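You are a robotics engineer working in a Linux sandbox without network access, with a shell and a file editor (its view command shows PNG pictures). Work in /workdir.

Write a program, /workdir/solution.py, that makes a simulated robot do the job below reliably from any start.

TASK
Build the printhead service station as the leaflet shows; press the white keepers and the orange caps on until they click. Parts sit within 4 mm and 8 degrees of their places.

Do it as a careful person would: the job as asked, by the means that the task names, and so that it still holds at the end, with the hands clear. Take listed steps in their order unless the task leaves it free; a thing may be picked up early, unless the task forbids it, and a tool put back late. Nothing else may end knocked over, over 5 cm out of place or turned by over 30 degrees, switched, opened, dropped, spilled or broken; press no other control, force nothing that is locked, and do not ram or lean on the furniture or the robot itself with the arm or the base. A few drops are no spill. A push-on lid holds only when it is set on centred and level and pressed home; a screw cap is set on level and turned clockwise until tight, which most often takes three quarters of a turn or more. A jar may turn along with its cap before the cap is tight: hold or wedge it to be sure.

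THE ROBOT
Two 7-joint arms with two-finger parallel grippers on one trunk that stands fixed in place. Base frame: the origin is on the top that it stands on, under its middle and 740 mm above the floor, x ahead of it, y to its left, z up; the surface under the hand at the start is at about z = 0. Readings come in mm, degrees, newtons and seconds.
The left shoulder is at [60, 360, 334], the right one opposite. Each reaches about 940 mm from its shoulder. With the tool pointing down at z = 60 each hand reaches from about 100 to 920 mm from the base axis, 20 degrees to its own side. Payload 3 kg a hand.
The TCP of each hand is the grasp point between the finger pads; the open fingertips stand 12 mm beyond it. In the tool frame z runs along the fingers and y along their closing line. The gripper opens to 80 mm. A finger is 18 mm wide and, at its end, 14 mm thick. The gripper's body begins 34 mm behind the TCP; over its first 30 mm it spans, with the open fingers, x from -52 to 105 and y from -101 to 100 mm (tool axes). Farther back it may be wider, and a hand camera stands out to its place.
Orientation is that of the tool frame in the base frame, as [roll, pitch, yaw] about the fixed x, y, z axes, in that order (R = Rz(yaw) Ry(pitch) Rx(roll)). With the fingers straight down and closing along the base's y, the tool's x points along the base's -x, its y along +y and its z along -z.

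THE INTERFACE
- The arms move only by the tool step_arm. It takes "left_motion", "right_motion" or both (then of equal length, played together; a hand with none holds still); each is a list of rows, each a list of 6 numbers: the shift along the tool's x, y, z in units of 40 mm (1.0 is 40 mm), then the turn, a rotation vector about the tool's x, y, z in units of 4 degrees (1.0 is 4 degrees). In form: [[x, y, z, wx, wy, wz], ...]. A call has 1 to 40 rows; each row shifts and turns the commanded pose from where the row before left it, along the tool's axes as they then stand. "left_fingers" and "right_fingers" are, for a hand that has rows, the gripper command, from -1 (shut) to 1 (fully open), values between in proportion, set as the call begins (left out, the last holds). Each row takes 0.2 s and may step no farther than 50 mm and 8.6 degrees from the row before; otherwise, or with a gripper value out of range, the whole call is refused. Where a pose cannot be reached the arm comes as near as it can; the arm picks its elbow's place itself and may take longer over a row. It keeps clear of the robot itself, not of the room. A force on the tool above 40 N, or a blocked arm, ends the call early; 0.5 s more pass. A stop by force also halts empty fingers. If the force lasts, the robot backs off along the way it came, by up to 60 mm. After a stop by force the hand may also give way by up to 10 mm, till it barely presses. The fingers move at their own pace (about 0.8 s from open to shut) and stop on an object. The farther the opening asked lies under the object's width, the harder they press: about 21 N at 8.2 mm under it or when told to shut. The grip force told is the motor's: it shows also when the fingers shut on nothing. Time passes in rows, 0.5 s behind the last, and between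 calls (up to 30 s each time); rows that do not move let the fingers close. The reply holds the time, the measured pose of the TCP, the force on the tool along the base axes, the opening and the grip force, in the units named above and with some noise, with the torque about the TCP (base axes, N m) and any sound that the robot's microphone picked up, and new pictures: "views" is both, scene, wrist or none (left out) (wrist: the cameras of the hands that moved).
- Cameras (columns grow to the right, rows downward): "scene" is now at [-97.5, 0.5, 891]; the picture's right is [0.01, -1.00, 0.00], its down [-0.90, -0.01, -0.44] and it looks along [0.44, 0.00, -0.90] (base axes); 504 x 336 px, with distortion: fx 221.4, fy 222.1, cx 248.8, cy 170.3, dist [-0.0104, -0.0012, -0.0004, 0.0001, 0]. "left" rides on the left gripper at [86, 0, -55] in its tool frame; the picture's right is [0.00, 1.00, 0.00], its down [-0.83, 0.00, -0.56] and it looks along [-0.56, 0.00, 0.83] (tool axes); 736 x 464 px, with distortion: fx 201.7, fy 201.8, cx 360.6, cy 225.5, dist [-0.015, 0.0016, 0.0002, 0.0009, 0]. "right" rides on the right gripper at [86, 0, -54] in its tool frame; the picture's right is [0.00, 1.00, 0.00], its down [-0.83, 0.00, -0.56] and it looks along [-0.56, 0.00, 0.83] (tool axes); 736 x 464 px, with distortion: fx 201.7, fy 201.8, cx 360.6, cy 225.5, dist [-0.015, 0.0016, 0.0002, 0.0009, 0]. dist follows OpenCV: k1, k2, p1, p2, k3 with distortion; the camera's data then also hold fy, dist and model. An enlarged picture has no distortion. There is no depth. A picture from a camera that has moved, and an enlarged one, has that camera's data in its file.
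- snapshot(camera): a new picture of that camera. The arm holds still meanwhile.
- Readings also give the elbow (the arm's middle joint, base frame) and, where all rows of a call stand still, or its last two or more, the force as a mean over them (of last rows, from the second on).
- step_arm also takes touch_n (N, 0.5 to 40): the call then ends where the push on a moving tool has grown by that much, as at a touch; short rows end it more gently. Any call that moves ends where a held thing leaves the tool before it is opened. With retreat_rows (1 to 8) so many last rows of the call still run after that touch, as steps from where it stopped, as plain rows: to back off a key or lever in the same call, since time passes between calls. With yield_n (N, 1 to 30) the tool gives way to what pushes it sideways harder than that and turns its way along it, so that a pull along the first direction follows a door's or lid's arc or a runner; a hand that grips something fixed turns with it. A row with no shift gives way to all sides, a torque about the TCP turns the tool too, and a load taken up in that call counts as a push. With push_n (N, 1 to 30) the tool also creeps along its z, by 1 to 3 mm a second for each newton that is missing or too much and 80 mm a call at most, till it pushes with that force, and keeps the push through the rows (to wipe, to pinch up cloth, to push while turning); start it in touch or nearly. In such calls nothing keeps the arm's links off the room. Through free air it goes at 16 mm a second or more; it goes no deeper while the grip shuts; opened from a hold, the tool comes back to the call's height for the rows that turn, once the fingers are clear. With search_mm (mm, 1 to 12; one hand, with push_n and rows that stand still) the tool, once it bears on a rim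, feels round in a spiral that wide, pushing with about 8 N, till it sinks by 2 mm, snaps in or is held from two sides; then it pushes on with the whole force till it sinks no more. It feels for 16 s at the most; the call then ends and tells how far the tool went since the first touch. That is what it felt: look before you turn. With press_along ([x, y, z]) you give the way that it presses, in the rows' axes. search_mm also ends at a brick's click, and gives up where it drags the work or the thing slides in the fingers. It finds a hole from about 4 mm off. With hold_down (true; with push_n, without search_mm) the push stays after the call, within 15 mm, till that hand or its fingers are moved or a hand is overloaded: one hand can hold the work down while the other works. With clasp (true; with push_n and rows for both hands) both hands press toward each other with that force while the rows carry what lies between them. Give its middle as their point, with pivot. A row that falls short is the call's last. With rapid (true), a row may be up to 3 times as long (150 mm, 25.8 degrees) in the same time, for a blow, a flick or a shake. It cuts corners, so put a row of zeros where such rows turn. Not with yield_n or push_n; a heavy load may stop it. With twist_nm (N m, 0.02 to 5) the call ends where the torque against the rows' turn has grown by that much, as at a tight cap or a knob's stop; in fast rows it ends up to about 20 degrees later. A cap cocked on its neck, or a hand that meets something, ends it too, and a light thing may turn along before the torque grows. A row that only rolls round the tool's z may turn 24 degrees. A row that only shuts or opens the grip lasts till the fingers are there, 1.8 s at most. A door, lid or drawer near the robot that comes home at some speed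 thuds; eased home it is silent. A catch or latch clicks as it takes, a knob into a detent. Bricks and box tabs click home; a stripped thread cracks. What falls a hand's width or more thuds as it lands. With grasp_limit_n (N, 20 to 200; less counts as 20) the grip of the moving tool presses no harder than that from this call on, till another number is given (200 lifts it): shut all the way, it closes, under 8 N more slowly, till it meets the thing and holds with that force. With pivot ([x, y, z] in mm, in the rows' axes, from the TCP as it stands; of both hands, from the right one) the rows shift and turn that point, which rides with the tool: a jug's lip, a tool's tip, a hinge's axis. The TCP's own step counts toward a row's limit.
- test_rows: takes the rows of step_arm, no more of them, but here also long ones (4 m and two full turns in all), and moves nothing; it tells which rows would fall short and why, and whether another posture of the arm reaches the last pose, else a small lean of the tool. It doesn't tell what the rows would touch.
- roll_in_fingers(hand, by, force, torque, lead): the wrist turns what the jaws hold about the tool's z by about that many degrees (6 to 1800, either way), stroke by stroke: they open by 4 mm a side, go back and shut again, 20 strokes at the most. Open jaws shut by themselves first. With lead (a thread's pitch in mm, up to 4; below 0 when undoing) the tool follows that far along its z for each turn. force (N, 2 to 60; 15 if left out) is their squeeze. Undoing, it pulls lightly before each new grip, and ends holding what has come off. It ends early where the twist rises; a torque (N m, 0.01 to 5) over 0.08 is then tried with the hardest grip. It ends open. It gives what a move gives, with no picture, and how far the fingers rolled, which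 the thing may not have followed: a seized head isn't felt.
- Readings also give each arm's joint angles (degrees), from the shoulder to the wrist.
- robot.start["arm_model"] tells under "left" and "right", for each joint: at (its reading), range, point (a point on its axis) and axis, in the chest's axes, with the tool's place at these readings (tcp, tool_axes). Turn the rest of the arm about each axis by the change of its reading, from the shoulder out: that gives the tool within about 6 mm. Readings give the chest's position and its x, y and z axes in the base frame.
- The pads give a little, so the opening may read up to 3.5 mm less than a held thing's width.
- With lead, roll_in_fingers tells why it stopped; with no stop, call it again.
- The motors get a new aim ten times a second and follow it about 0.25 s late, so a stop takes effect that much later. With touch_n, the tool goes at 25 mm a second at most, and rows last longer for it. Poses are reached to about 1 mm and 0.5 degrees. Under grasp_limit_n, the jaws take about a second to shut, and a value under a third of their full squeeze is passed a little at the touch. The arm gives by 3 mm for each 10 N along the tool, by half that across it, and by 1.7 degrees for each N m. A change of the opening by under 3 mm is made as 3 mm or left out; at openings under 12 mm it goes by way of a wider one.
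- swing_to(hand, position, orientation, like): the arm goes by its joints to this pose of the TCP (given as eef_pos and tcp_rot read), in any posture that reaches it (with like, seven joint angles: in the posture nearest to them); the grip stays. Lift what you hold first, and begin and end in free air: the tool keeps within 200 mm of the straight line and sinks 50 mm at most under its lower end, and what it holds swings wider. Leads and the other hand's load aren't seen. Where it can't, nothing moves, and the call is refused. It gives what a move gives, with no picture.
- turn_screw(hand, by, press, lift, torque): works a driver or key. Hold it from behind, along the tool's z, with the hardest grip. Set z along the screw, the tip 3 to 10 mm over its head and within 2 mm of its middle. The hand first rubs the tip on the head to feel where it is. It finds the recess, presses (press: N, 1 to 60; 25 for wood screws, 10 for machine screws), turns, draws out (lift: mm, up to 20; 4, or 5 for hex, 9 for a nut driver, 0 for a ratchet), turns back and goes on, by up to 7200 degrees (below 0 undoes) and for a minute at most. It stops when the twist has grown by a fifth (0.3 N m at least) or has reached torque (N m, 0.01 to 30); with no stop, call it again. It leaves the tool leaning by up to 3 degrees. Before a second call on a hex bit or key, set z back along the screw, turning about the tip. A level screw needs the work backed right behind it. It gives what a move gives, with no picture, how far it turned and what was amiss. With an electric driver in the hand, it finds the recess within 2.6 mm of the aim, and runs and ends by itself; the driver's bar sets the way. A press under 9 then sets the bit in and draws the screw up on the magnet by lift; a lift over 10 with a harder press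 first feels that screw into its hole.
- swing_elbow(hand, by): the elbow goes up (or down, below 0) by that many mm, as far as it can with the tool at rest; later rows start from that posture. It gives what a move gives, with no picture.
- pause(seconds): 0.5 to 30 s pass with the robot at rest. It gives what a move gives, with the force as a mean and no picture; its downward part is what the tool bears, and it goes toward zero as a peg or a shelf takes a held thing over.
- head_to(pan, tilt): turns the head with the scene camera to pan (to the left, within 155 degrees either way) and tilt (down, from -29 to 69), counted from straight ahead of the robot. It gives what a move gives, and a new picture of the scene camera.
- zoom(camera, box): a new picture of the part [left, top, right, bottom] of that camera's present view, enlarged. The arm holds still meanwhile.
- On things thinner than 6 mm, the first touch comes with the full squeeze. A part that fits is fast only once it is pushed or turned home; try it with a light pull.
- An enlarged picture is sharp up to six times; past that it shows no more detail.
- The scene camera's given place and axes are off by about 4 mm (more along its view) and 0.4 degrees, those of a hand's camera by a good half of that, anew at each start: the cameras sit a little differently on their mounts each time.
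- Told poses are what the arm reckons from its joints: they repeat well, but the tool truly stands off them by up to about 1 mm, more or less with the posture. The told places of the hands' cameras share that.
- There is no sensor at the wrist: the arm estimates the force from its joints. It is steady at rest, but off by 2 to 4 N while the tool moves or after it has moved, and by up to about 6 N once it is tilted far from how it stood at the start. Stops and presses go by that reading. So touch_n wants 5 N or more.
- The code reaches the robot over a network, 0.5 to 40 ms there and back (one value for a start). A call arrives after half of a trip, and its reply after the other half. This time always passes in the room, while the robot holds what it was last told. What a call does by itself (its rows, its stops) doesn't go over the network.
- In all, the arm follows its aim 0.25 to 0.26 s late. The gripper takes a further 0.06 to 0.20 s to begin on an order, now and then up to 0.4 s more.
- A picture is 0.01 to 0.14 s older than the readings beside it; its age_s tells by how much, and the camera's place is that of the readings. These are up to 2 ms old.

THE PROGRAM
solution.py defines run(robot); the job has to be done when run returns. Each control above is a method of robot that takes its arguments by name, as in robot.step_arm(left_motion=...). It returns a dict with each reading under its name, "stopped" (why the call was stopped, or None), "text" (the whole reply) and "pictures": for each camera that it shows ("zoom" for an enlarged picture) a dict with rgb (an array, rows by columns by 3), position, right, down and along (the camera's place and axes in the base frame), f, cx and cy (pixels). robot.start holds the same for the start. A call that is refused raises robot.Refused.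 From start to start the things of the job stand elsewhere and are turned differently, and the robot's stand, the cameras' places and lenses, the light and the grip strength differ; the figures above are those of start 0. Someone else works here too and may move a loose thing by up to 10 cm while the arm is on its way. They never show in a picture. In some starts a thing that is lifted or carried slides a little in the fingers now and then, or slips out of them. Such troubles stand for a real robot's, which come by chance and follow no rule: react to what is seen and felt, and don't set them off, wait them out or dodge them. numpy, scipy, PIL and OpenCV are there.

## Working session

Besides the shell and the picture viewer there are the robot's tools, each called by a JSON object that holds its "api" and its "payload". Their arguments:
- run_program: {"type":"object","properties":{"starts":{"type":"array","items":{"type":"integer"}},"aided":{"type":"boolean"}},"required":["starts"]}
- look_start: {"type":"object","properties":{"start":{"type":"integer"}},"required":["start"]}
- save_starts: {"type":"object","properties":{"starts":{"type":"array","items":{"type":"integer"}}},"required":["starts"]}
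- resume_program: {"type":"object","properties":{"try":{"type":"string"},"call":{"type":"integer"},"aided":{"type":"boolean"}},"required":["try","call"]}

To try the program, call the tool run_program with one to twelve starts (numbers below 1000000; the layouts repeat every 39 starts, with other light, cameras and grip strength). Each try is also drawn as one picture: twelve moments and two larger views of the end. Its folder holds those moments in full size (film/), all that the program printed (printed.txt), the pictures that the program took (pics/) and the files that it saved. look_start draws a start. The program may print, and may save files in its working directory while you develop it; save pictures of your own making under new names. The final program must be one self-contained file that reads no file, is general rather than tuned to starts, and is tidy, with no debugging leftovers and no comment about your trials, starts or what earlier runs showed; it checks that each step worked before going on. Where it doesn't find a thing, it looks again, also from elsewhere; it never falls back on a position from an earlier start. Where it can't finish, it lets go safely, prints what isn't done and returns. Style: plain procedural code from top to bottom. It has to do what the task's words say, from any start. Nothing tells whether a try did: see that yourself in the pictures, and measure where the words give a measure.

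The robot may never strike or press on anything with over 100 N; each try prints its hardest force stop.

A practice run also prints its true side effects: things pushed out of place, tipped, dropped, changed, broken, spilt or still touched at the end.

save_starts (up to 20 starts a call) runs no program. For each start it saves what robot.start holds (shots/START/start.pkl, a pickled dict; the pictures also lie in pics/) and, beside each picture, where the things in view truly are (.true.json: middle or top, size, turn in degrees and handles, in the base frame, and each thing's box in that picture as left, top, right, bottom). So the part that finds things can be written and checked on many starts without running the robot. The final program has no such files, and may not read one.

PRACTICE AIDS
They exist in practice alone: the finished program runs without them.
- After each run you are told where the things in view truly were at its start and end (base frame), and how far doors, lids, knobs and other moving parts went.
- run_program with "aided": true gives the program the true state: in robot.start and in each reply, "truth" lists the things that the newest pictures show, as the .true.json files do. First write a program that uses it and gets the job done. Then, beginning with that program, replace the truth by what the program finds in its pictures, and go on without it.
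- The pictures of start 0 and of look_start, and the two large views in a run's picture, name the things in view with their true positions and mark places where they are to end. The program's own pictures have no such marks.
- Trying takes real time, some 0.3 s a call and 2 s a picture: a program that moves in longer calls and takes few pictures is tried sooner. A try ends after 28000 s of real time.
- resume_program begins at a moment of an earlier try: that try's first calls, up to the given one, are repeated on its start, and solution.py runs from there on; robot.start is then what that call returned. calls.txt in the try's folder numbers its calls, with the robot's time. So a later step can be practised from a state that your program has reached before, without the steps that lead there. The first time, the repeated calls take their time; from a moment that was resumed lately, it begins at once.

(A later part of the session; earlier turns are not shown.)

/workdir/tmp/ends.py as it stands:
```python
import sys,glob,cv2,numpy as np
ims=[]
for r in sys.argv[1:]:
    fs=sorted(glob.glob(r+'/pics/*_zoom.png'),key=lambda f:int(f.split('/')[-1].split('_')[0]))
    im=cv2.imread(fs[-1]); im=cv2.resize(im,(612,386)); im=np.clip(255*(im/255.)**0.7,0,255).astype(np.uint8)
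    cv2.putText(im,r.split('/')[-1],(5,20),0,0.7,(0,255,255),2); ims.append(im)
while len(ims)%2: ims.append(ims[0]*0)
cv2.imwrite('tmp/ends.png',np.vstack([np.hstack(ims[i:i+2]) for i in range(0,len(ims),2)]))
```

{"api": "run_program", "payload": {"starts": [227,228,231,200,203,207,211,215,219,234], "aided": false}}

```text
start 227: the program ran to its end; ended at 963 s after 509 calls; force stops 0; side effects: none; picture: runs/049_start227/film.png
truly, at the start (base frame, mm): station chassis middle [146.0, 98.0, 21.0], turned -92.0 degrees; waste ink pad middle [369.0, 162.0, 14.0], turned 176.0 degrees; spittoon hood middle [387.0, 266.0, 17.0], turned 166.0 degrees; nozzle wiper middle [437.0, -73.0, 16.0], turned 160.0 degrees; nozzle wiper middle [146.0, 262.0, 16.0], turned -69.0 degrees; sled spring middle [341.0, -121.0, 10.0], turned -89.0 degrees; sled spring middle [405.0, -193.0, 10.0], turned -23.0 degrees; cap sled middle [380.0, 30.0, 6.0], turned -63.0 degrees; post keeper middle [271.0, -259.0, 7.0], turned 96.0 degrees; post keeper middle [383.0, -116.0, 7.0], turned -127.0 degrees; nozzle cap middle [272.0, -104.0, 7.0], turned 3.0 degrees; nozzle cap middle [231.0, -341.0, 7.0], turned -148.0 degrees; nozzle cap middle [335.0, -76.0, 7.0], turned 101.0 degrees; nozzle cap middle [362.0, -171.0, 7.0], turned -179.0 degrees; leaflet middle [612.0, -39.0, 133.0], turned -90.0 degrees; pack of surface wipes middle [601.0, 395.0, 27.0], turned -83.0 degrees
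truly, at the end (base frame, mm): station chassis middle [150.0, 115.0, 21.0], turned -101.0 degrees; waste ink pad middle [166.0, 199.0, 20.0], turned -101.0 degrees; spittoon hood middle [166.0, 200.0, 23.0], turned 79.0 degrees; nozzle wiper middle [172.0, 147.0, 22.0], turned -100.0 degrees; nozzle wiper middle [141.0, 153.0, 22.0], turned 79.0 degrees; sled spring middle [133.0, 21.0, 16.0], turned 57.0 degrees; cap sled middle [141.0, 68.0, 32.0], turned 79.0 degrees; post keeper middle [150.0, 115.0, 39.0], turned 130.0 degrees; post keeper middle [133.0, 20.0, 39.0], turned -137.0 degrees; nozzle cap middle [143.0, 77.0, 41.0], turned 79.0 degrees; nozzle cap middle [146.0, 96.0, 41.0], turned -100.0 degrees; nozzle cap middle [139.0, 59.0, 41.0], turned 79.0 degrees; nozzle cap middle [136.0, 40.0, 41.0], turned 79.0 degrees; pack of surface wipes middle [601.0, 395.0, 27.0], turned -83.0 degrees; mug middle [601.0, 785.0, 48.0], turned -125.0 degrees

start 228: the program ran to its end; ended at 881 s after 466 calls; force stops 0; side effects: none; picture: runs/049_start228/film.png
truly, at the start (base frame, mm): station chassis middle [355.0, -99.0, 21.0], turned -92.0 degrees; waste ink pad middle [87.0, 191.0, 14.0], turned -110.0 degrees; spittoon hood middle [170.0, -166.0, 17.0], turned 105.0 degrees; nozzle wiper middle [127.0, -39.0, 16.0], turned -3.0 degrees; nozzle wiper middle [199.0, -12.0, 16.0], turned 6.0 degrees; sled spring middle [431.0, 122.0, 10.0], turned -95.0 degrees; sled spring middle [206.0, 84.0, 10.0], turned -120.0 degrees; cap sled middle [352.0, -383.0, 6.0], turned -15.0 degrees; post keeper middle [237.0, -104.0, 7.0], turned -93.0 degrees; post keeper middle [261.0, -326.0, 7.0], turned 33.0 degrees; nozzle cap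 middle [476.0, -96.0, 7.0], turned -159.0 degrees; nozzle cap middle [372.0, -294.0, 7.0], turned -9.0 degrees; nozzle cap middle [458.0, -307.0, 7.0], turned 100.0 degrees; nozzle cap middle [259.0, -247.0, 7.0], turned -25.0 degrees; leaflet middle [611.0, -58.0, 133.0], turned -90.0 degrees
truly, at the end (base frame, mm): station chassis middle [354.0, -99.0, 21.0], turned -93.0 degrees; waste ink pad middle [359.0, -13.0, 20.0], turned -93.0 degrees; spittoon hood middle [358.0, -13.0, 23.0], turned 87.0 degrees; nozzle wiper middle [372.0, -64.0, 22.0], turned 88.0 degrees; nozzle wiper middle [340.0, -63.0, 22.0], turned 87.0 degrees; sled spring middle [350.0, -195.0, 16.0], turned -142.0 degrees; cap sled middle [352.0, -147.0, 32.0], turned -93.0 degrees; post keeper middle [350.0, -195.0, 39.0], turned -51.0 degrees; post keeper middle [354.0, -99.0, 39.0], turned 76.0 degrees; nozzle cap middle [352.0, -157.0, 41.0], turned 88.0 degrees; nozzle cap middle [351.0, -176.0, 41.0], turned 87.0 degrees; nozzle cap middle [353.0, -138.0, 41.0], turned 87.0 degrees; nozzle cap middle [353.0, -119.0, 41.0], turned 87.0 degrees; mug middle [601.0, 685.0, 48.0], turned -125.0 degrees; pack of surface wipes middle [601.0, 295.0, 27.0], turned -83.0 degrees

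start 231: the program ran to its end; ended at 1209 s after 613 calls; force stops 0; side effects: none; picture: runs/049_start231/film.png
truly, at the start (base frame, mm): station chassis middle [169.0, -183.0, 21.0], turned -84.0 degrees; waste ink pad middle [383.0, 226.0, 14.0], turned -157.0 degrees; spittoon hood middle [247.0, 117.0, 17.0], turned -66.0 degrees; nozzle wiper middle [184.0, 182.0, 16.0], turned 89.0 degrees; sled spring middle [324.0, -146.0, 10.0], turned 79.0 degrees; cap sled middle [284.0, -241.0, 6.0], turned -91.0 degrees; post keeper middle [396.0, -397.0, 7.0], turned -147.0 degrees; post keeper middle [258.0, -111.0, 7.0], turned -165.0 degrees; nozzle cap middle [168.0, -379.0, 7.0], turned -28.0 degrees; nozzle cap middle [337.0, -223.0, 7.0], turned -3.0 degrees; nozzle cap middle [530.0, -334.0, 7.0], turned 126.0 degrees; nozzle cap middle [147.0, -459.0, 7.0], turned -112.0 degrees; leaflet middle [560.0, -75.0, 133.0], turned -90.0 degrees; pack of surface wipes middle [551.0, 345.0, 27.0], turned -83.0 degrees
truly, at the end (base frame, mm): station chassis middle [190.0, -146.0, 21.0], turned -84.0 degrees; waste ink pad middle [181.0, -61.0, 20.0], turned -84.0 degrees; spittoon hood middle [181.0, -61.0, 23.0], turned -84.0 degrees; nozzle wiper middle [170.0, -112.0, 22.0], turned -84.0 degrees; sled spring middle [200.0, -243.0, 16.0], turned -1.0 degrees; cap sled middle [195.0, -194.0, 32.0], turned -84.0 degrees; post keeper middle [200.0, -242.0, 39.0], turned -147.0 degrees; nozzle cap middle [192.0, -165.0, 41.0], turned -84.0 degrees; nozzle cap middle [196.0, -203.0, 41.0], turned -84.0 degrees; nozzle cap middle [194.0, -184.0, 41.0], turned 96.0 degrees; nozzle cap middle [198.0, -222.0, 41.0], turned 96.0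 degrees; pack of surface wipes middle [551.0, 345.0, 27.0], turned -83.0 degrees; mug middle [551.0, 735.0, 48.0], turned -125.0 degrees

start 200: the program ran to its end; ended at 738 s after 437 calls; force stops 0; side effects: none; picture: runs/049_start200/film.png
truly, at the start (base frame, mm): station chassis middle [288.0, 15.0, 21.0], turned -92.0 degrees; waste ink pad middle [306.0, 249.0, 14.0], turned 83.0 degrees; spittoon hood middle [396.0, 197.0, 17.0], turned -55.0 degrees; nozzle wiper middle [171.0, -126.0, 16.0], turned 1.0 degrees; nozzle wiper middle [372.0, -117.0, 16.0], turned -9.0 degrees; sled spring middle [430.0, 70.0, 10.0], turned 94.0 degrees; cap sled middle [302.0, -303.0, 6.0], turned -21.0 degrees; post keeper middle [449.0, 34.0, 7.0], turned 114.0 degrees; nozzle cap middle [370.0, -172.0, 7.0], turned -106.0 degrees; nozzle cap middle [176.0, -66.0, 7.0], turned 9.0 degrees; nozzle cap middle [529.0, -278.0, 7.0], turned 132.0 degrees; nozzle cap middle [353.0, -447.0, 7.0], turned 101.0 degrees; leaflet middle [610.0, -25.0, 133.0], turned -90.0 degrees; pack of surface wipes middle [601.0, 395.0, 27.0], turned -83.0 degrees
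truly, at the end (base frame, mm): station chassis middle [288.0, 16.0, 21.0], turned -93.0 degrees; waste ink pad middle [293.0, 102.0, 20.0], turned 87.0 degrees; spittoon hood middle [293.0, 102.0, 23.0], turned -93.0 degrees; nozzle wiper middle [274.0, 52.0, 22.0], turned 87.0 degrees; nozzle wiper middle [306.0, 51.0, 22.0], turned 87.0 degrees; sled spring middle [289.0, 16.0, 16.0], turned 113.0 degrees; cap sled middle [286.0, -32.0, 32.0], turned -93.0 degrees; post keeper middle [288.0, 16.0, 39.0], turned 112.0 degrees; post keeper middle [284.0, -80.0, 39.0], turned -177.0 degrees; nozzle cap middle [288.0, -4.0, 41.0], turned -93.0 degrees; nozzle cap middle [285.0, -61.0, 41.0], turned -93.0 degrees; nozzle cap middle [286.0, -42.0, 41.0], turned 87.0 degrees; nozzle cap middle [287.0, -23.0, 41.0], turned 87.0 degrees; pack of surface wipes middle [601.0, 395.0, 27.0], turned -83.0 degrees

start 203: the program ran to its end; ended at 772 s after 422 calls; force stops 0; side effects: none; picture: runs/049_start203/film.png
truly, at the start (base frame, mm): station chassis middle [259.0, 121.0, 21.0], turned 44.0 degrees; waste ink pad middle [228.0, 354.0, 14.0], turned 68.0 degrees; spittoon hood middle [383.0, 294.0, 17.0], turned -91.0 degrees; nozzle wiper middle [445.0, 197.0, 16.0], turned -157.0 degrees; nozzle wiper middle [431.0, 151.0, 16.0], turned -156.0 degrees; sled spring middle [222.0, 287.0, 10.0], turned -30.0 degrees; sled spring middle [261.0, -20.0, 10.0], turned -148.0 degrees; cap sled middle [436.0, -43.0, 6.0], turned -113.0 degrees; post keeper middle [229.0, -187.0, 7.0], turned -46.0 degrees; nozzle cap middle [303.0, -96.0, 7.0], turned -35.0 degrees; nozzle cap middle [297.0, -275.0, 7.0], turned 25.0 degrees; nozzle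 cap middle [386.0, -223.0, 7.0], turned -22.0 degrees; nozzle cap middle [224.0, -58.0, 7.0], turned 83.0 degrees; leaflet middle [599.0, -11.0, 133.0], turned -93.0 degrees; pack of surface wipes middle [601.0, 495.0, 27.0], turned -83.0 degrees
truly, at the end (base frame, mm): station chassis middle [257.0, 120.0, 21.0], turned 44.0 degrees; waste ink pad middle [196.0, 60.0, 20.0], turned 45.0 degrees; spittoon hood middle [196.0, 60.0, 23.0], turned -135.0 degrees; nozzle wiper middle [243.0, 84.0, 22.0], turned -136.0 degrees; nozzle wiper middle [221.0, 107.0, 22.0], turned -136.0 degrees; sled spring middle [327.0, 189.0, 16.0], turned 37.0 degrees; cap sled middle [291.0, 154.0, 32.0], turned 45.0 degrees; post keeper middle [257.0, 120.0, 39.0], turned -69.0 degrees; post keeper middle [326.0, 188.0, 39.0], turned -115.0 degrees; nozzle cap middle [271.0, 134.0, 41.0], turned 44.0 degrees; nozzle cap middle [298.0, 161.0, 41.0], turned -136.0 degrees; nozzle cap middle [312.0, 174.0, 41.0], turned 45.0 degrees; nozzle cap middle [285.0, 147.0, 41.0], turned -135.0 degrees; pack of surface wipes middle [601.0, 495.0, 27.0], turned -83.0 degrees; sticky notes middle [601.0, -765.0, 5.0], turned -102.0 degrees

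start 207: the program ran to its end; ended at 779 s after 450 calls; force stops 0; side effects: none; picture: runs/049_start207/film.png
truly, at the start (base frame, mm): station chassis middle [218.0, -61.0, 21.0], turned 4.0 degrees; waste ink pad middle [295.0, 130.0, 14.0], turned -179.0 degrees; spittoon hood middle [306.0, 281.0, 17.0], turned -141.0 degrees; nozzle wiper middle [436.0, 209.0, 16.0], turned 86.0 degrees; nozzle wiper middle [154.0, 82.0, 16.0], turned -157.0 degrees; sled spring middle [302.0, 43.0, 10.0], turned 89.0 degrees; sled spring middle [437.0, -128.0, 10.0], turned 45.0 degrees; cap sled middle [381.0, -32.0, 6.0], turned -82.0 degrees; post keeper middle [435.0, -402.0, 7.0], turned 125.0 degrees; post keeper middle [309.0, -223.0, 7.0], turned 17.0 degrees; nozzle cap middle [245.0, -169.0, 7.0], turned 42.0 degrees; nozzle cap middle [265.0, -395.0, 7.0], turned 61.0 degrees; nozzle cap middle [429.0, -302.0, 7.0], turned -144.0 degrees; nozzle cap middle [369.0, -326.0, 7.0], turned 143.0 degrees; leaflet middle [610.0, -75.0, 133.0], turned -90.0 degrees; pack of surface wipes middle [601.0, 345.0, 27.0], turned -83.0 degrees
truly, at the end (base frame, mm): station chassis middle [217.0, -61.0, 21.0], turned 4.0 degrees; waste ink pad middle [132.0, -67.0, 20.0], turned -176.0 degrees; spittoon hood middle [131.0, -67.0, 23.0], turned -176.0 degrees; nozzle wiper middle [183.0, -79.0, 22.0], turned 4.0 degrees; nozzle wiper middle [180.0, -47.0, 22.0], turned -176.0 degrees; sled spring middle [314.0, -54.0, 16.0], turned 71.0 degrees; cap sled middle [265.0, -57.0, 32.0], turned -176.0 degrees; post keeper middle [217.0, -61.0, 39.0], turned -164.0 degrees; post keeper middle [313.0, -54.0, 39.0], turned 21.0 degrees; nozzle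 cap middle [294.0, -55.0, 41.0], turned -176.0 degrees; nozzle cap middle [275.0, -57.0, 41.0], turned -176.0 degrees; nozzle cap middle [256.0, -58.0, 41.0], turned -176.0 degrees; nozzle cap middle [237.0, -59.0, 41.0], turned 4.0 degrees; pack of surface wipes middle [601.0, 345.0, 27.0], turned -83.0 degrees; mug middle [601.0, 735.0, 48.0], turned -125.0 degrees

start 211: the program ran to its end; ended at 796 s after 452 calls; force stops 1, the hardest at 40 N; side effects: none; picture: runs/049_start211/film.png
truly, at the start (base frame, mm): station chassis middle [271.0, 28.0, 21.0], turned -90.0 degrees; waste ink pad middle [359.0, 147.0, 14.0], turned -21.0 degrees; spittoon hood middle [208.0, 380.0, 17.0], turned -129.0 degrees; nozzle wiper middle [370.0, 246.0, 16.0], turned -7.0 degrees; nozzle wiper middle [347.0, -51.0, 16.0], turned -15.0 degrees; sled spring middle [379.0, -24.0, 10.0], turned 100.0 degrees; cap sled middle [165.0, -149.0, 6.0], turned 113.0 degrees; post keeper middle [332.0, -258.0, 7.0], turned -135.0 degrees; nozzle cap middle [80.0, -218.0, 7.0], turned -133.0 degrees; nozzle cap middle [414.0, -117.0, 7.0], turned -29.0 degrees; nozzle cap middle [179.0, 5.0, 7.0], turned 165.0 degrees; nozzle cap middle [36.0, -178.0, 7.0], turned 21.0 degrees; leaflet middle [553.0, 13.0, 133.0], turned -89.0 degrees; pack of surface wipes middle [551.0, 445.0, 27.0], turned -83.0 degrees
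truly, at the end (base frame, mm): station chassis middle [271.0, 31.0, 21.0], turned -91.0 degrees; waste ink pad middle [272.0, 117.0, 20.0], turned -90.0 degrees; spittoon hood middle [272.0, 117.0, 23.0], turned -90.0 degrees; cap sled middle [270.0, -17.0, 32.0], turned 90.0 degrees; post keeper middle [270.0, -65.0, 39.0], turned -143.0 degrees; nozzle cap middle [270.0, -7.0, 41.0], turned -91.0 degrees; nozzle cap middle [270.0, -45.0, 41.0], turned -91.0 degrees; nozzle cap middle [270.0, -26.0, 41.0], turned 89.0 degrees; nozzle cap middle [270.0, 12.0, 41.0], turned -91.0 degrees; pack of surface wipes middle [551.0, 445.0, 27.0], turned -83.0 degrees

start 215: the program ran to its end; ended at 753 s after 453 calls; force stops 0; side effects: none; picture: runs/049_start215/film.png
truly, at the start (base frame, mm): station chassis middle [199.0, -67.0, 21.0], turned -42.0 degrees; waste ink pad middle [272.0, 215.0, 14.0], turned 179.0 degrees; spittoon hood middle [441.0, 133.0, 17.0], turned 12.0 degrees; nozzle wiper middle [485.0, 324.0, 16.0], turned -143.0 degrees; nozzle wiper middle [238.0, 121.0, 16.0], turned -25.0 degrees; sled spring middle [197.0, 80.0, 10.0], turned 121.0 degrees; sled spring middle [356.0, -41.0, 10.0], turned 52.0 degrees; cap sled middle [404.0, -199.0, 6.0], turned -134.0 degrees; post keeper middle [307.0, -297.0, 7.0], turned 179.0 degrees; post keeper middle [430.0, -314.0, 7.0], turned 19.0 degrees; nozzle cap middle [453.0, -52.0, 7.0], turned -76.0 degrees; nozzle cap middle [247.0, -289.0, 7.0], turned -66.0 degrees; nozzle cap middle [303.0, -222.0, 7.0], turned 53.0 degrees; nozzle cap middle [202.0, -344.0, 7.0], turned 80.0 degrees; leaflet middle [601.0, -16.0, 133.0], turned -90.0 degrees; pack of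 surface wipes middle [601.0, 395.0, 27.0], turned -83.0 degrees
truly, at the end (base frame, mm): station chassis middle [198.0, -66.0, 21.0], turned -42.0 degrees; spittoon hood middle [133.0, -8.0, 23.0], turned 138.0 degrees; nozzle wiper middle [182.0, -30.0, 22.0], turned 138.0 degrees; sled spring middle [269.0, -130.0, 16.0], turned 32.0 degrees; cap sled middle [233.0, -98.0, 32.0], turned 138.0 degrees; post keeper middle [269.0, -130.0, 39.0], turned -23.0 degrees; nozzle cap middle [254.0, -117.0, 41.0], turned -42.0 degrees; nozzle cap middle [212.0, -79.0, 41.0], turned -42.0 degrees; nozzle cap middle [240.0, -104.0, 41.0], turned -42.0 degrees; nozzle cap middle [226.0, -91.0, 41.0], turned -42.0 degrees; pack of surface wipes middle [601.0, 395.0, 27.0], turned -83.0 degrees; mug middle [601.0, 785.0, 48.0], turned -125.0 degrees

start 219: the program ran to its end; ended at 762 s after 423 calls; force stops 0; side effects: none; picture: runs/049_start219/film.png
truly, at the start (base frame, mm): station chassis middle [316.0, -125.0, 21.0], turned -90.0 degrees; waste ink pad middle [331.0, 67.0, 14.0], turned 123.0 degrees; spittoon hood middle [412.0, 31.0, 17.0], turned -16.0 degrees; nozzle wiper middle [248.0, 156.0, 16.0], turned 135.0 degrees; nozzle wiper middle [65.0, 124.0, 16.0], turned 85.0 degrees; sled spring middle [236.0, -129.0, 10.0], turned 126.0 degrees; sled spring middle [151.0, -157.0, 10.0], turned 66.0 degrees; cap sled middle [458.0, -288.0, 6.0], turned -92.0 degrees; post keeper middle [238.0, -291.0, 7.0], turned -127.0 degrees; post keeper middle [400.0, -241.0, 7.0], turned 30.0 degrees; nozzle cap middle [326.0, -271.0, 7.0], turned -111.0 degrees; nozzle cap middle [302.0, -364.0, 7.0], turned -74.0 degrees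; nozzle cap middle [183.0, -98.0, 7.0], turned 105.0 degrees; nozzle cap middle [386.0, -382.0, 7.0], turned 133.0 degrees; leaflet middle [610.0, -125.0, 133.0], turned -90.0 degrees; pack of surface wipes middle [601.0, 295.0, 27.0], turned -83.0 degrees
truly, at the end (base frame, mm): station chassis middle [317.0, -124.0, 21.0], turned -90.0 degrees; waste ink pad middle [317.0, -38.0, 20.0], turned 90.0 degrees; spittoon hood middle [317.0, -38.0, 23.0], turned 90.0 degrees; nozzle wiper middle [332.0, -88.0, 22.0], turned 90.0 degrees; nozzle wiper middle [300.0, -88.0, 22.0], turned 90.0 degrees; sled spring middle [317.0, -221.0, 16.0], turned 66.0 degrees; cap sled middle [317.0, -172.0, 32.0], turned -90.0 degrees; post keeper middle [317.0, -124.0, 39.0], turned -37.0 degrees; post keeper middle [317.0, -220.0, 39.0], turned -15.0 degrees; nozzle cap middle [317.0, -181.0, 41.0], turned -90.0 degrees; nozzle cap middle [317.0, -162.0, 41.0], turned 90.0 degrees; nozzle cap middle [317.0, -200.0, 41.0], turned -90.0 degrees; nozzle cap middle [317.0, -143.0, 41.0], turned 90.0 degrees; pack of surface wipes middle [601.0, 295.0, 27.0], turned -83.0 degrees

start 234: the program ran to its end; ended at 830 s after 471 calls; force stops 0; side effects: none; picture: runs/049_start234/film.png
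truly, at the start (base frame, mm): station chassis middle [239.0, -8.0, 21.0], turned 101.0 degrees; waste ink pad middle [360.0, 235.0, 14.0], turned -148.0 degrees; spittoon hood middle [94.0, 150.0, 17.0], turned -91.0 degrees; nozzle wiper middle [287.0, 319.0, 16.0], turned -9.0 degrees; nozzle wiper middle [396.0, 95.0, 16.0], turned -56.0 degrees; sled spring middle [233.0, -318.0, 10.0], turned 11.0 degrees; cap sled middle [121.0, 42.0, 6.0], turned -107.0 degrees; post keeper middle [407.0, -31.0, 7.0], turned -72.0 degrees; post keeper middle [429.0, -155.0, 7.0], turned -101.0 degrees; nozzle cap middle [311.0, -208.0, 7.0], turned -105.0 degrees; nozzle cap middle [353.0, -88.0, 7.0], turned 136.0 degrees; nozzle cap middle [12.0, -200.0, 7.0], turned 22.0 degrees; nozzle cap middle [96.0, -164.0, 7.0], turned -77.0 degrees; leaflet middle [560.0, -75.0, 133.0], turned -90.0 degrees; pack of surface wipes middle [551.0, 345.0, 27.0], turned -83.0 degrees
truly, at the end (base frame, mm): station chassis middle [237.0, -9.0, 21.0], turned 100.0 degrees; waste ink pad middle [251.0, -93.0, 20.0], turned 100.0 degrees; spittoon hood middle [251.0, -94.0, 23.0], turned 100.0 degrees; nozzle wiper middle [259.0, -42.0, 22.0], turned -80.0 degrees; nozzle wiper middle [227.0, -47.0, 22.0], turned -80.0 degrees; cap sled middle [228.0, 38.0, 32.0], turned -80.0 degrees; post keeper middle [220.0, 86.0, 39.0], turned 32.0 degrees; post keeper middle [237.0, -9.0, 39.0], turned -69.0 degrees; nozzle cap middle [233.0, 10.0, 41.0], turned 100.0 degrees; nozzle cap middle [223.0, 66.0, 41.0], turned 100.0 degrees; nozzle cap middle [227.0, 47.0, 41.0], turned -79.0 degrees; nozzle cap middle [230.0, 29.0, 41.0], turned 100.0 degrees; pack of surface wipes middle [551.0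, 345.0, 27.0], turned -83.0 degrees; mug middle [551.0, 735.0, 48.0], turned -125.0 degrees
```

```bash
cd /workdir && ls -d runs/049* && python3 tmp/ends.py runs/049_start* && cmp solution.py tmp/clean_v3.py && wc -l solution.py
```

```text
runs/049_start200
runs/049_start203
runs/049_start207
runs/049_start211
runs/049_start215
runs/049_start219
runs/049_start227
runs/049_start228
runs/049_start231
runs/049_start234
1921 solution.py
```

```bash
cd /workdir && cat tmp/ends.py tmp/allp.py; ls runs/049_start211 runs/049_start211/film; for d in runs/049_start*; do echo $d; wc -l $d/calls.txt; cat $d/printed.txt; done
```

```text
import sys,glob,cv2,numpy as np
ims=[]
for r in sys.argv[1:]:
    fs=sorted(glob.glob(r+'/pics/*_zoom.png'),key=lambda f:int(f.split('/')[-1].split('_')[0]))
    im=cv2.imread(fs[-1]); im=cv2.resize(im,(612,386)); im=np.clip(255*(im/255.)**0.7,0,255).astype(np.uint8)
    cv2.putText(im,r.split('/')[-1],(5,20),0,0.7,(0,255,255),2); ims.append(im)
while len(ims)%2: ims.append(ims[0]*0)
cv2.imwrite('tmp/ends.png',np.vstack([np.hstack(ims[i:i+2]) for i in range(0,len(ims),2)]))
import sys,glob,cv2,numpy as np
r=sys.argv[1]; a,b=int(sys.argv[2]),int(sys.argv[3]); ims=[]
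fs=sorted(glob.glob(r+'/pics/*_zoom.png'),key=lambda f:int(f.split('/')[-1].split('_')[0]))
print(len(fs))
for f in fs[a:b or None]:
    im=cv2.resize(cv2.imread(f),(184,116),interpolation=cv2.INTER_AREA); im=np.clip(255*(im/255.)**0.7,0,255).astype(np.uint8)
    cv2.putText(im,f.split('/')[-1].split('_')[0],(3,14),0,0.5,(0,255,255),1); ims.append(im)
while len(ims)%8: ims.append(ims[0]*0)
cv2.imwrite('tmp/allp.png',np.vstack([np.hstack(ims[i:i+8]) for i in range(0,len(ims),8)]))
runs/049_start211:
calls.txt
film
film.png
pics
printed.txt
solution.py

runs/049_start211/film:
00_0s.png
01_55s.png
02_80s.png
03_117s.png
04_178s.png
05_221s.png
06_260s.png
07_325s.png
08_424s.png
09_527s.png
10_649s.png
11_796s.png
runs/049_start200
435 runs/049_start200/calls.txt
runs/049_start203
422 runs/049_start203/calls.txt
runs/049_start207
450 runs/049_start207/calls.txt
runs/049_start211
451 runs/049_start211/calls.txt
runs/049_start215
453 runs/049_start215/calls.txt
runs/049_start219
423 runs/049_start219/calls.txt
runs/049_start227
509 runs/049_start227/calls.txt
runs/049_start228
465 runs/049_start228/calls.txt
runs/049_start231
608 runs/049_start231/calls.txt
runs/049_start234
471 runs/049_start234/calls.txt
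```

View /workdir/tmp/ends.png

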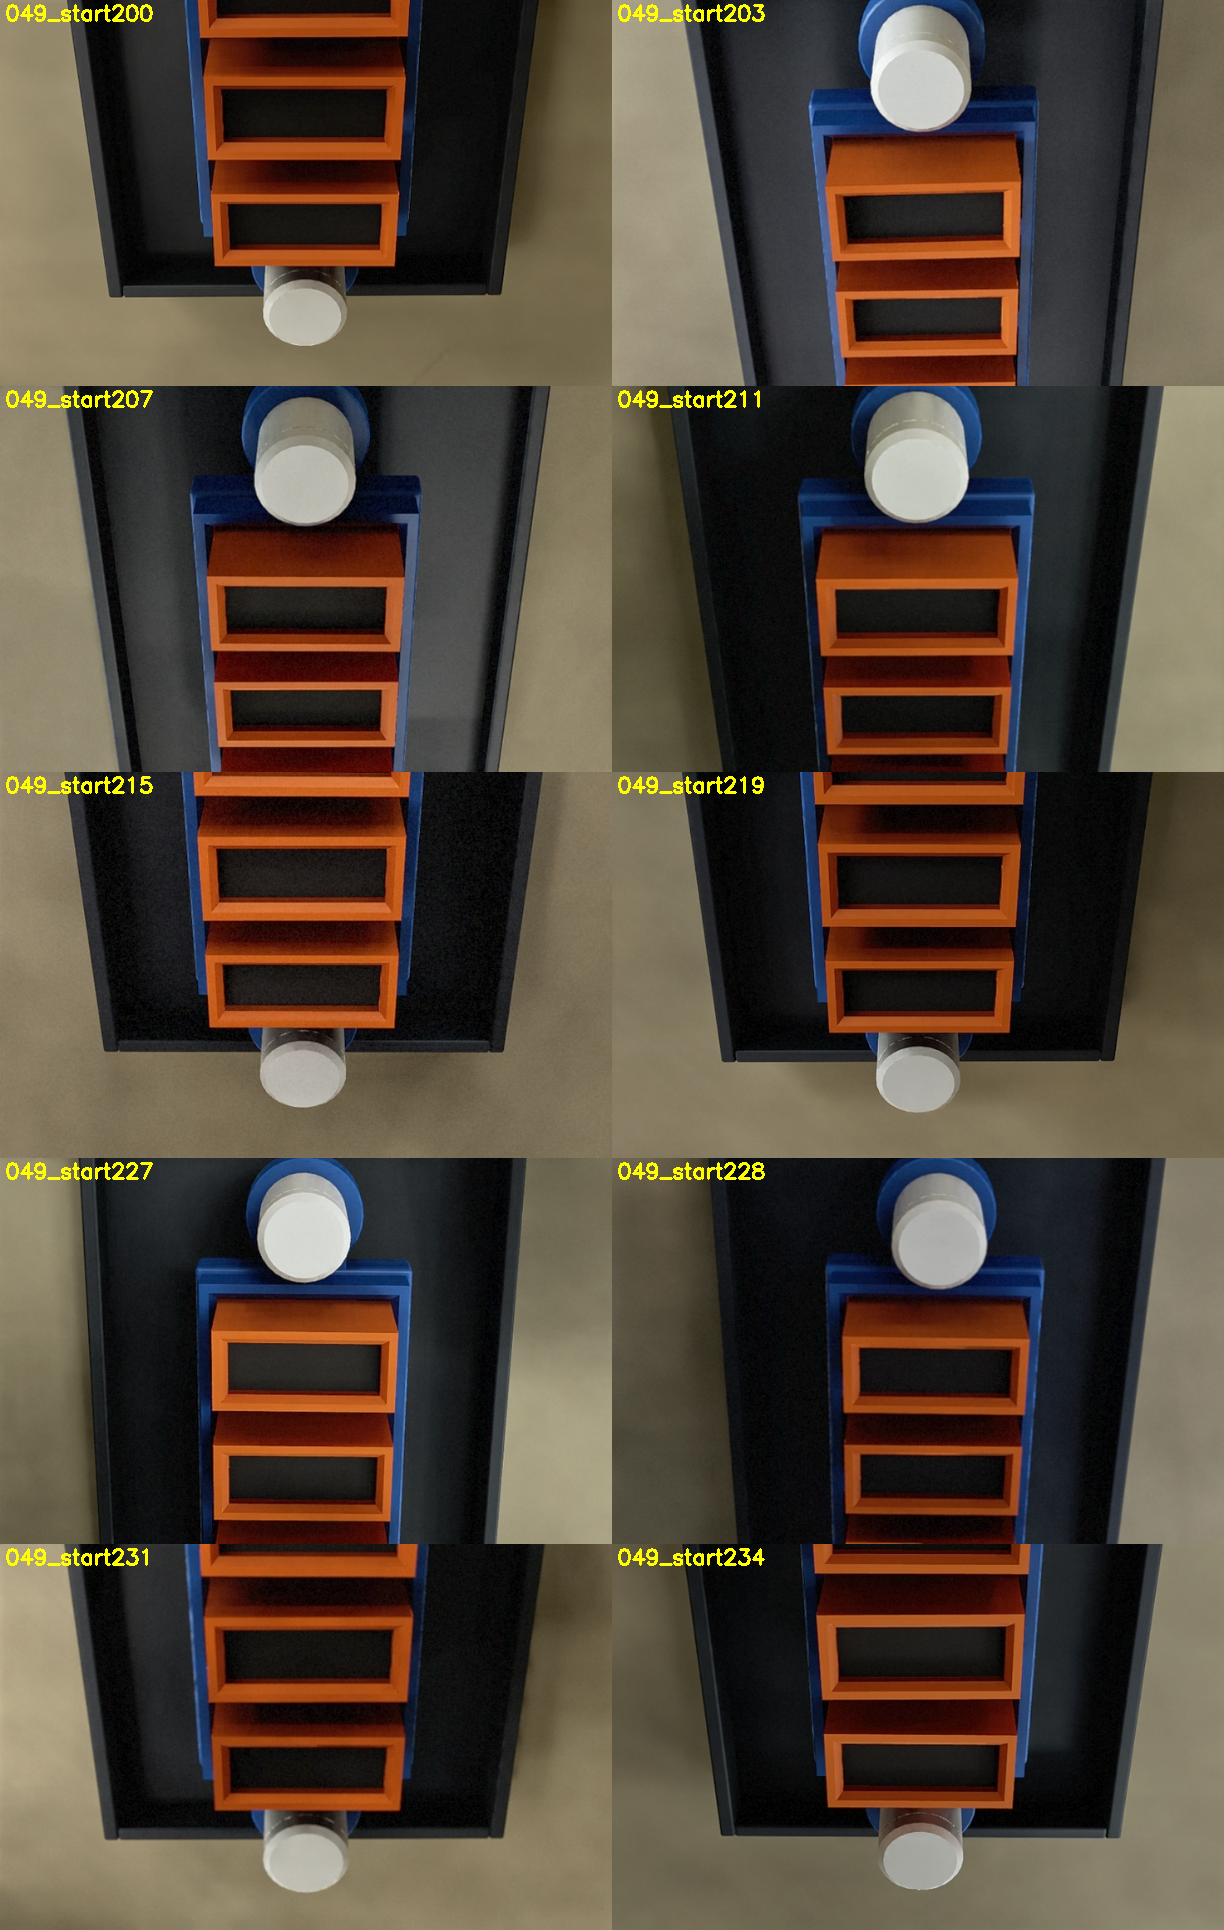

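```bash
cd /workdir && head -c 1500 runs/049_start211/calls.txt; echo; grep -n -i -E "stop|force" runs/049_start211/calls.txt | cut -c1-260 | head -40
```

```text
1 2.2 s step_arm
2 4.9 s step_arm
3 6.6 s swing_to
4 6.6 s zoom
5 6.6 s zoom
6 8.4 s swing_to
7 9.9 s swing_to
8 9.9 s zoom
9 10.0 s zoom
10 12.2 s swing_to
11 12.3 s zoom
12 12.5 s zoom
13 14.9 s swing_to
14 14.9 s zoom
15 15.1 s zoom
16 17.9 s swing_to
17 19.7 s swing_to
18 19.8 s zoom
19 19.9 s zoom
20 22.3 s swing_to
21 22.3 s zoom
22 22.5 s zoom
23 54.6 s swing_to
24 58.1 s swing_to
25 60.5 s swing_to
26 62.0 s step_arm
27 62.0 s zoom
28 63.5 s test_rows
29 64.4 s step_arm
30 66.5 s step_arm
31 68.5 s step_arm
32 70.1 s step_arm
33 72.8 s swing_to
34 72.8 s zoom
35 73.1 s test_rows
36 74.2 s step_arm
37 74.2 s zoom
38 74.6 s test_rows
39 75.3 s step_arm
40 77.0 s step_arm
41 79.7 s step_arm
42 81.4 s step_arm
43 82.9 s step_arm
44 82.9 s zoom
45 97.4 s swing_to
46 98.7 s swing_to
47 99.8 s step_arm
48 99.8 s zoom
49 100.3 s test_rows
50 101.2 s step_arm
51 103.7 s step_arm
52 105.2 s step_arm
53 107.0 s step_arm
54 109.4 s swing_to
55 110.3 s swing_to
56 110.3 s zoom
57 110.9 s test_rows
58 112.0 s step_arm
59 112.0 s zoom
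60 112.6 s test_rows
61 113.3 s step_arm
62 117.1 s step_arm
63 118.4 s step_arm
64 120.0 s step_arm
65 120.0 s zoom
66 134.5 s swing_to
67 136.1 s step_arm
68 136.1 s zoom
69 137.4 s test_rows
70 138.3 s step_arm
71 140.4 s step_arm
72 141.9 s step_arm
73 143.4 s step_arm
74 145.8 s swing_to
75 147.5 s swing_to
76 147.5 s zoom
77 147.9 s test_rows
78 148.8 s step_arm
79 148.8 s zoom
80 149.3 s test_rows
81 150.0 s step_arm
82 154.5 s step_arm
83 155.8
```

```bash
cd /workdir && for s in 200 203 207 211 215 219 227 228 231 234; do python3 tmp/allp.py runs/049_start$s 12 0; cp tmp/allp.png tmp/allp_$s.png; done
```

```text
75
76
76
76
76
74
92
76
115
76
```

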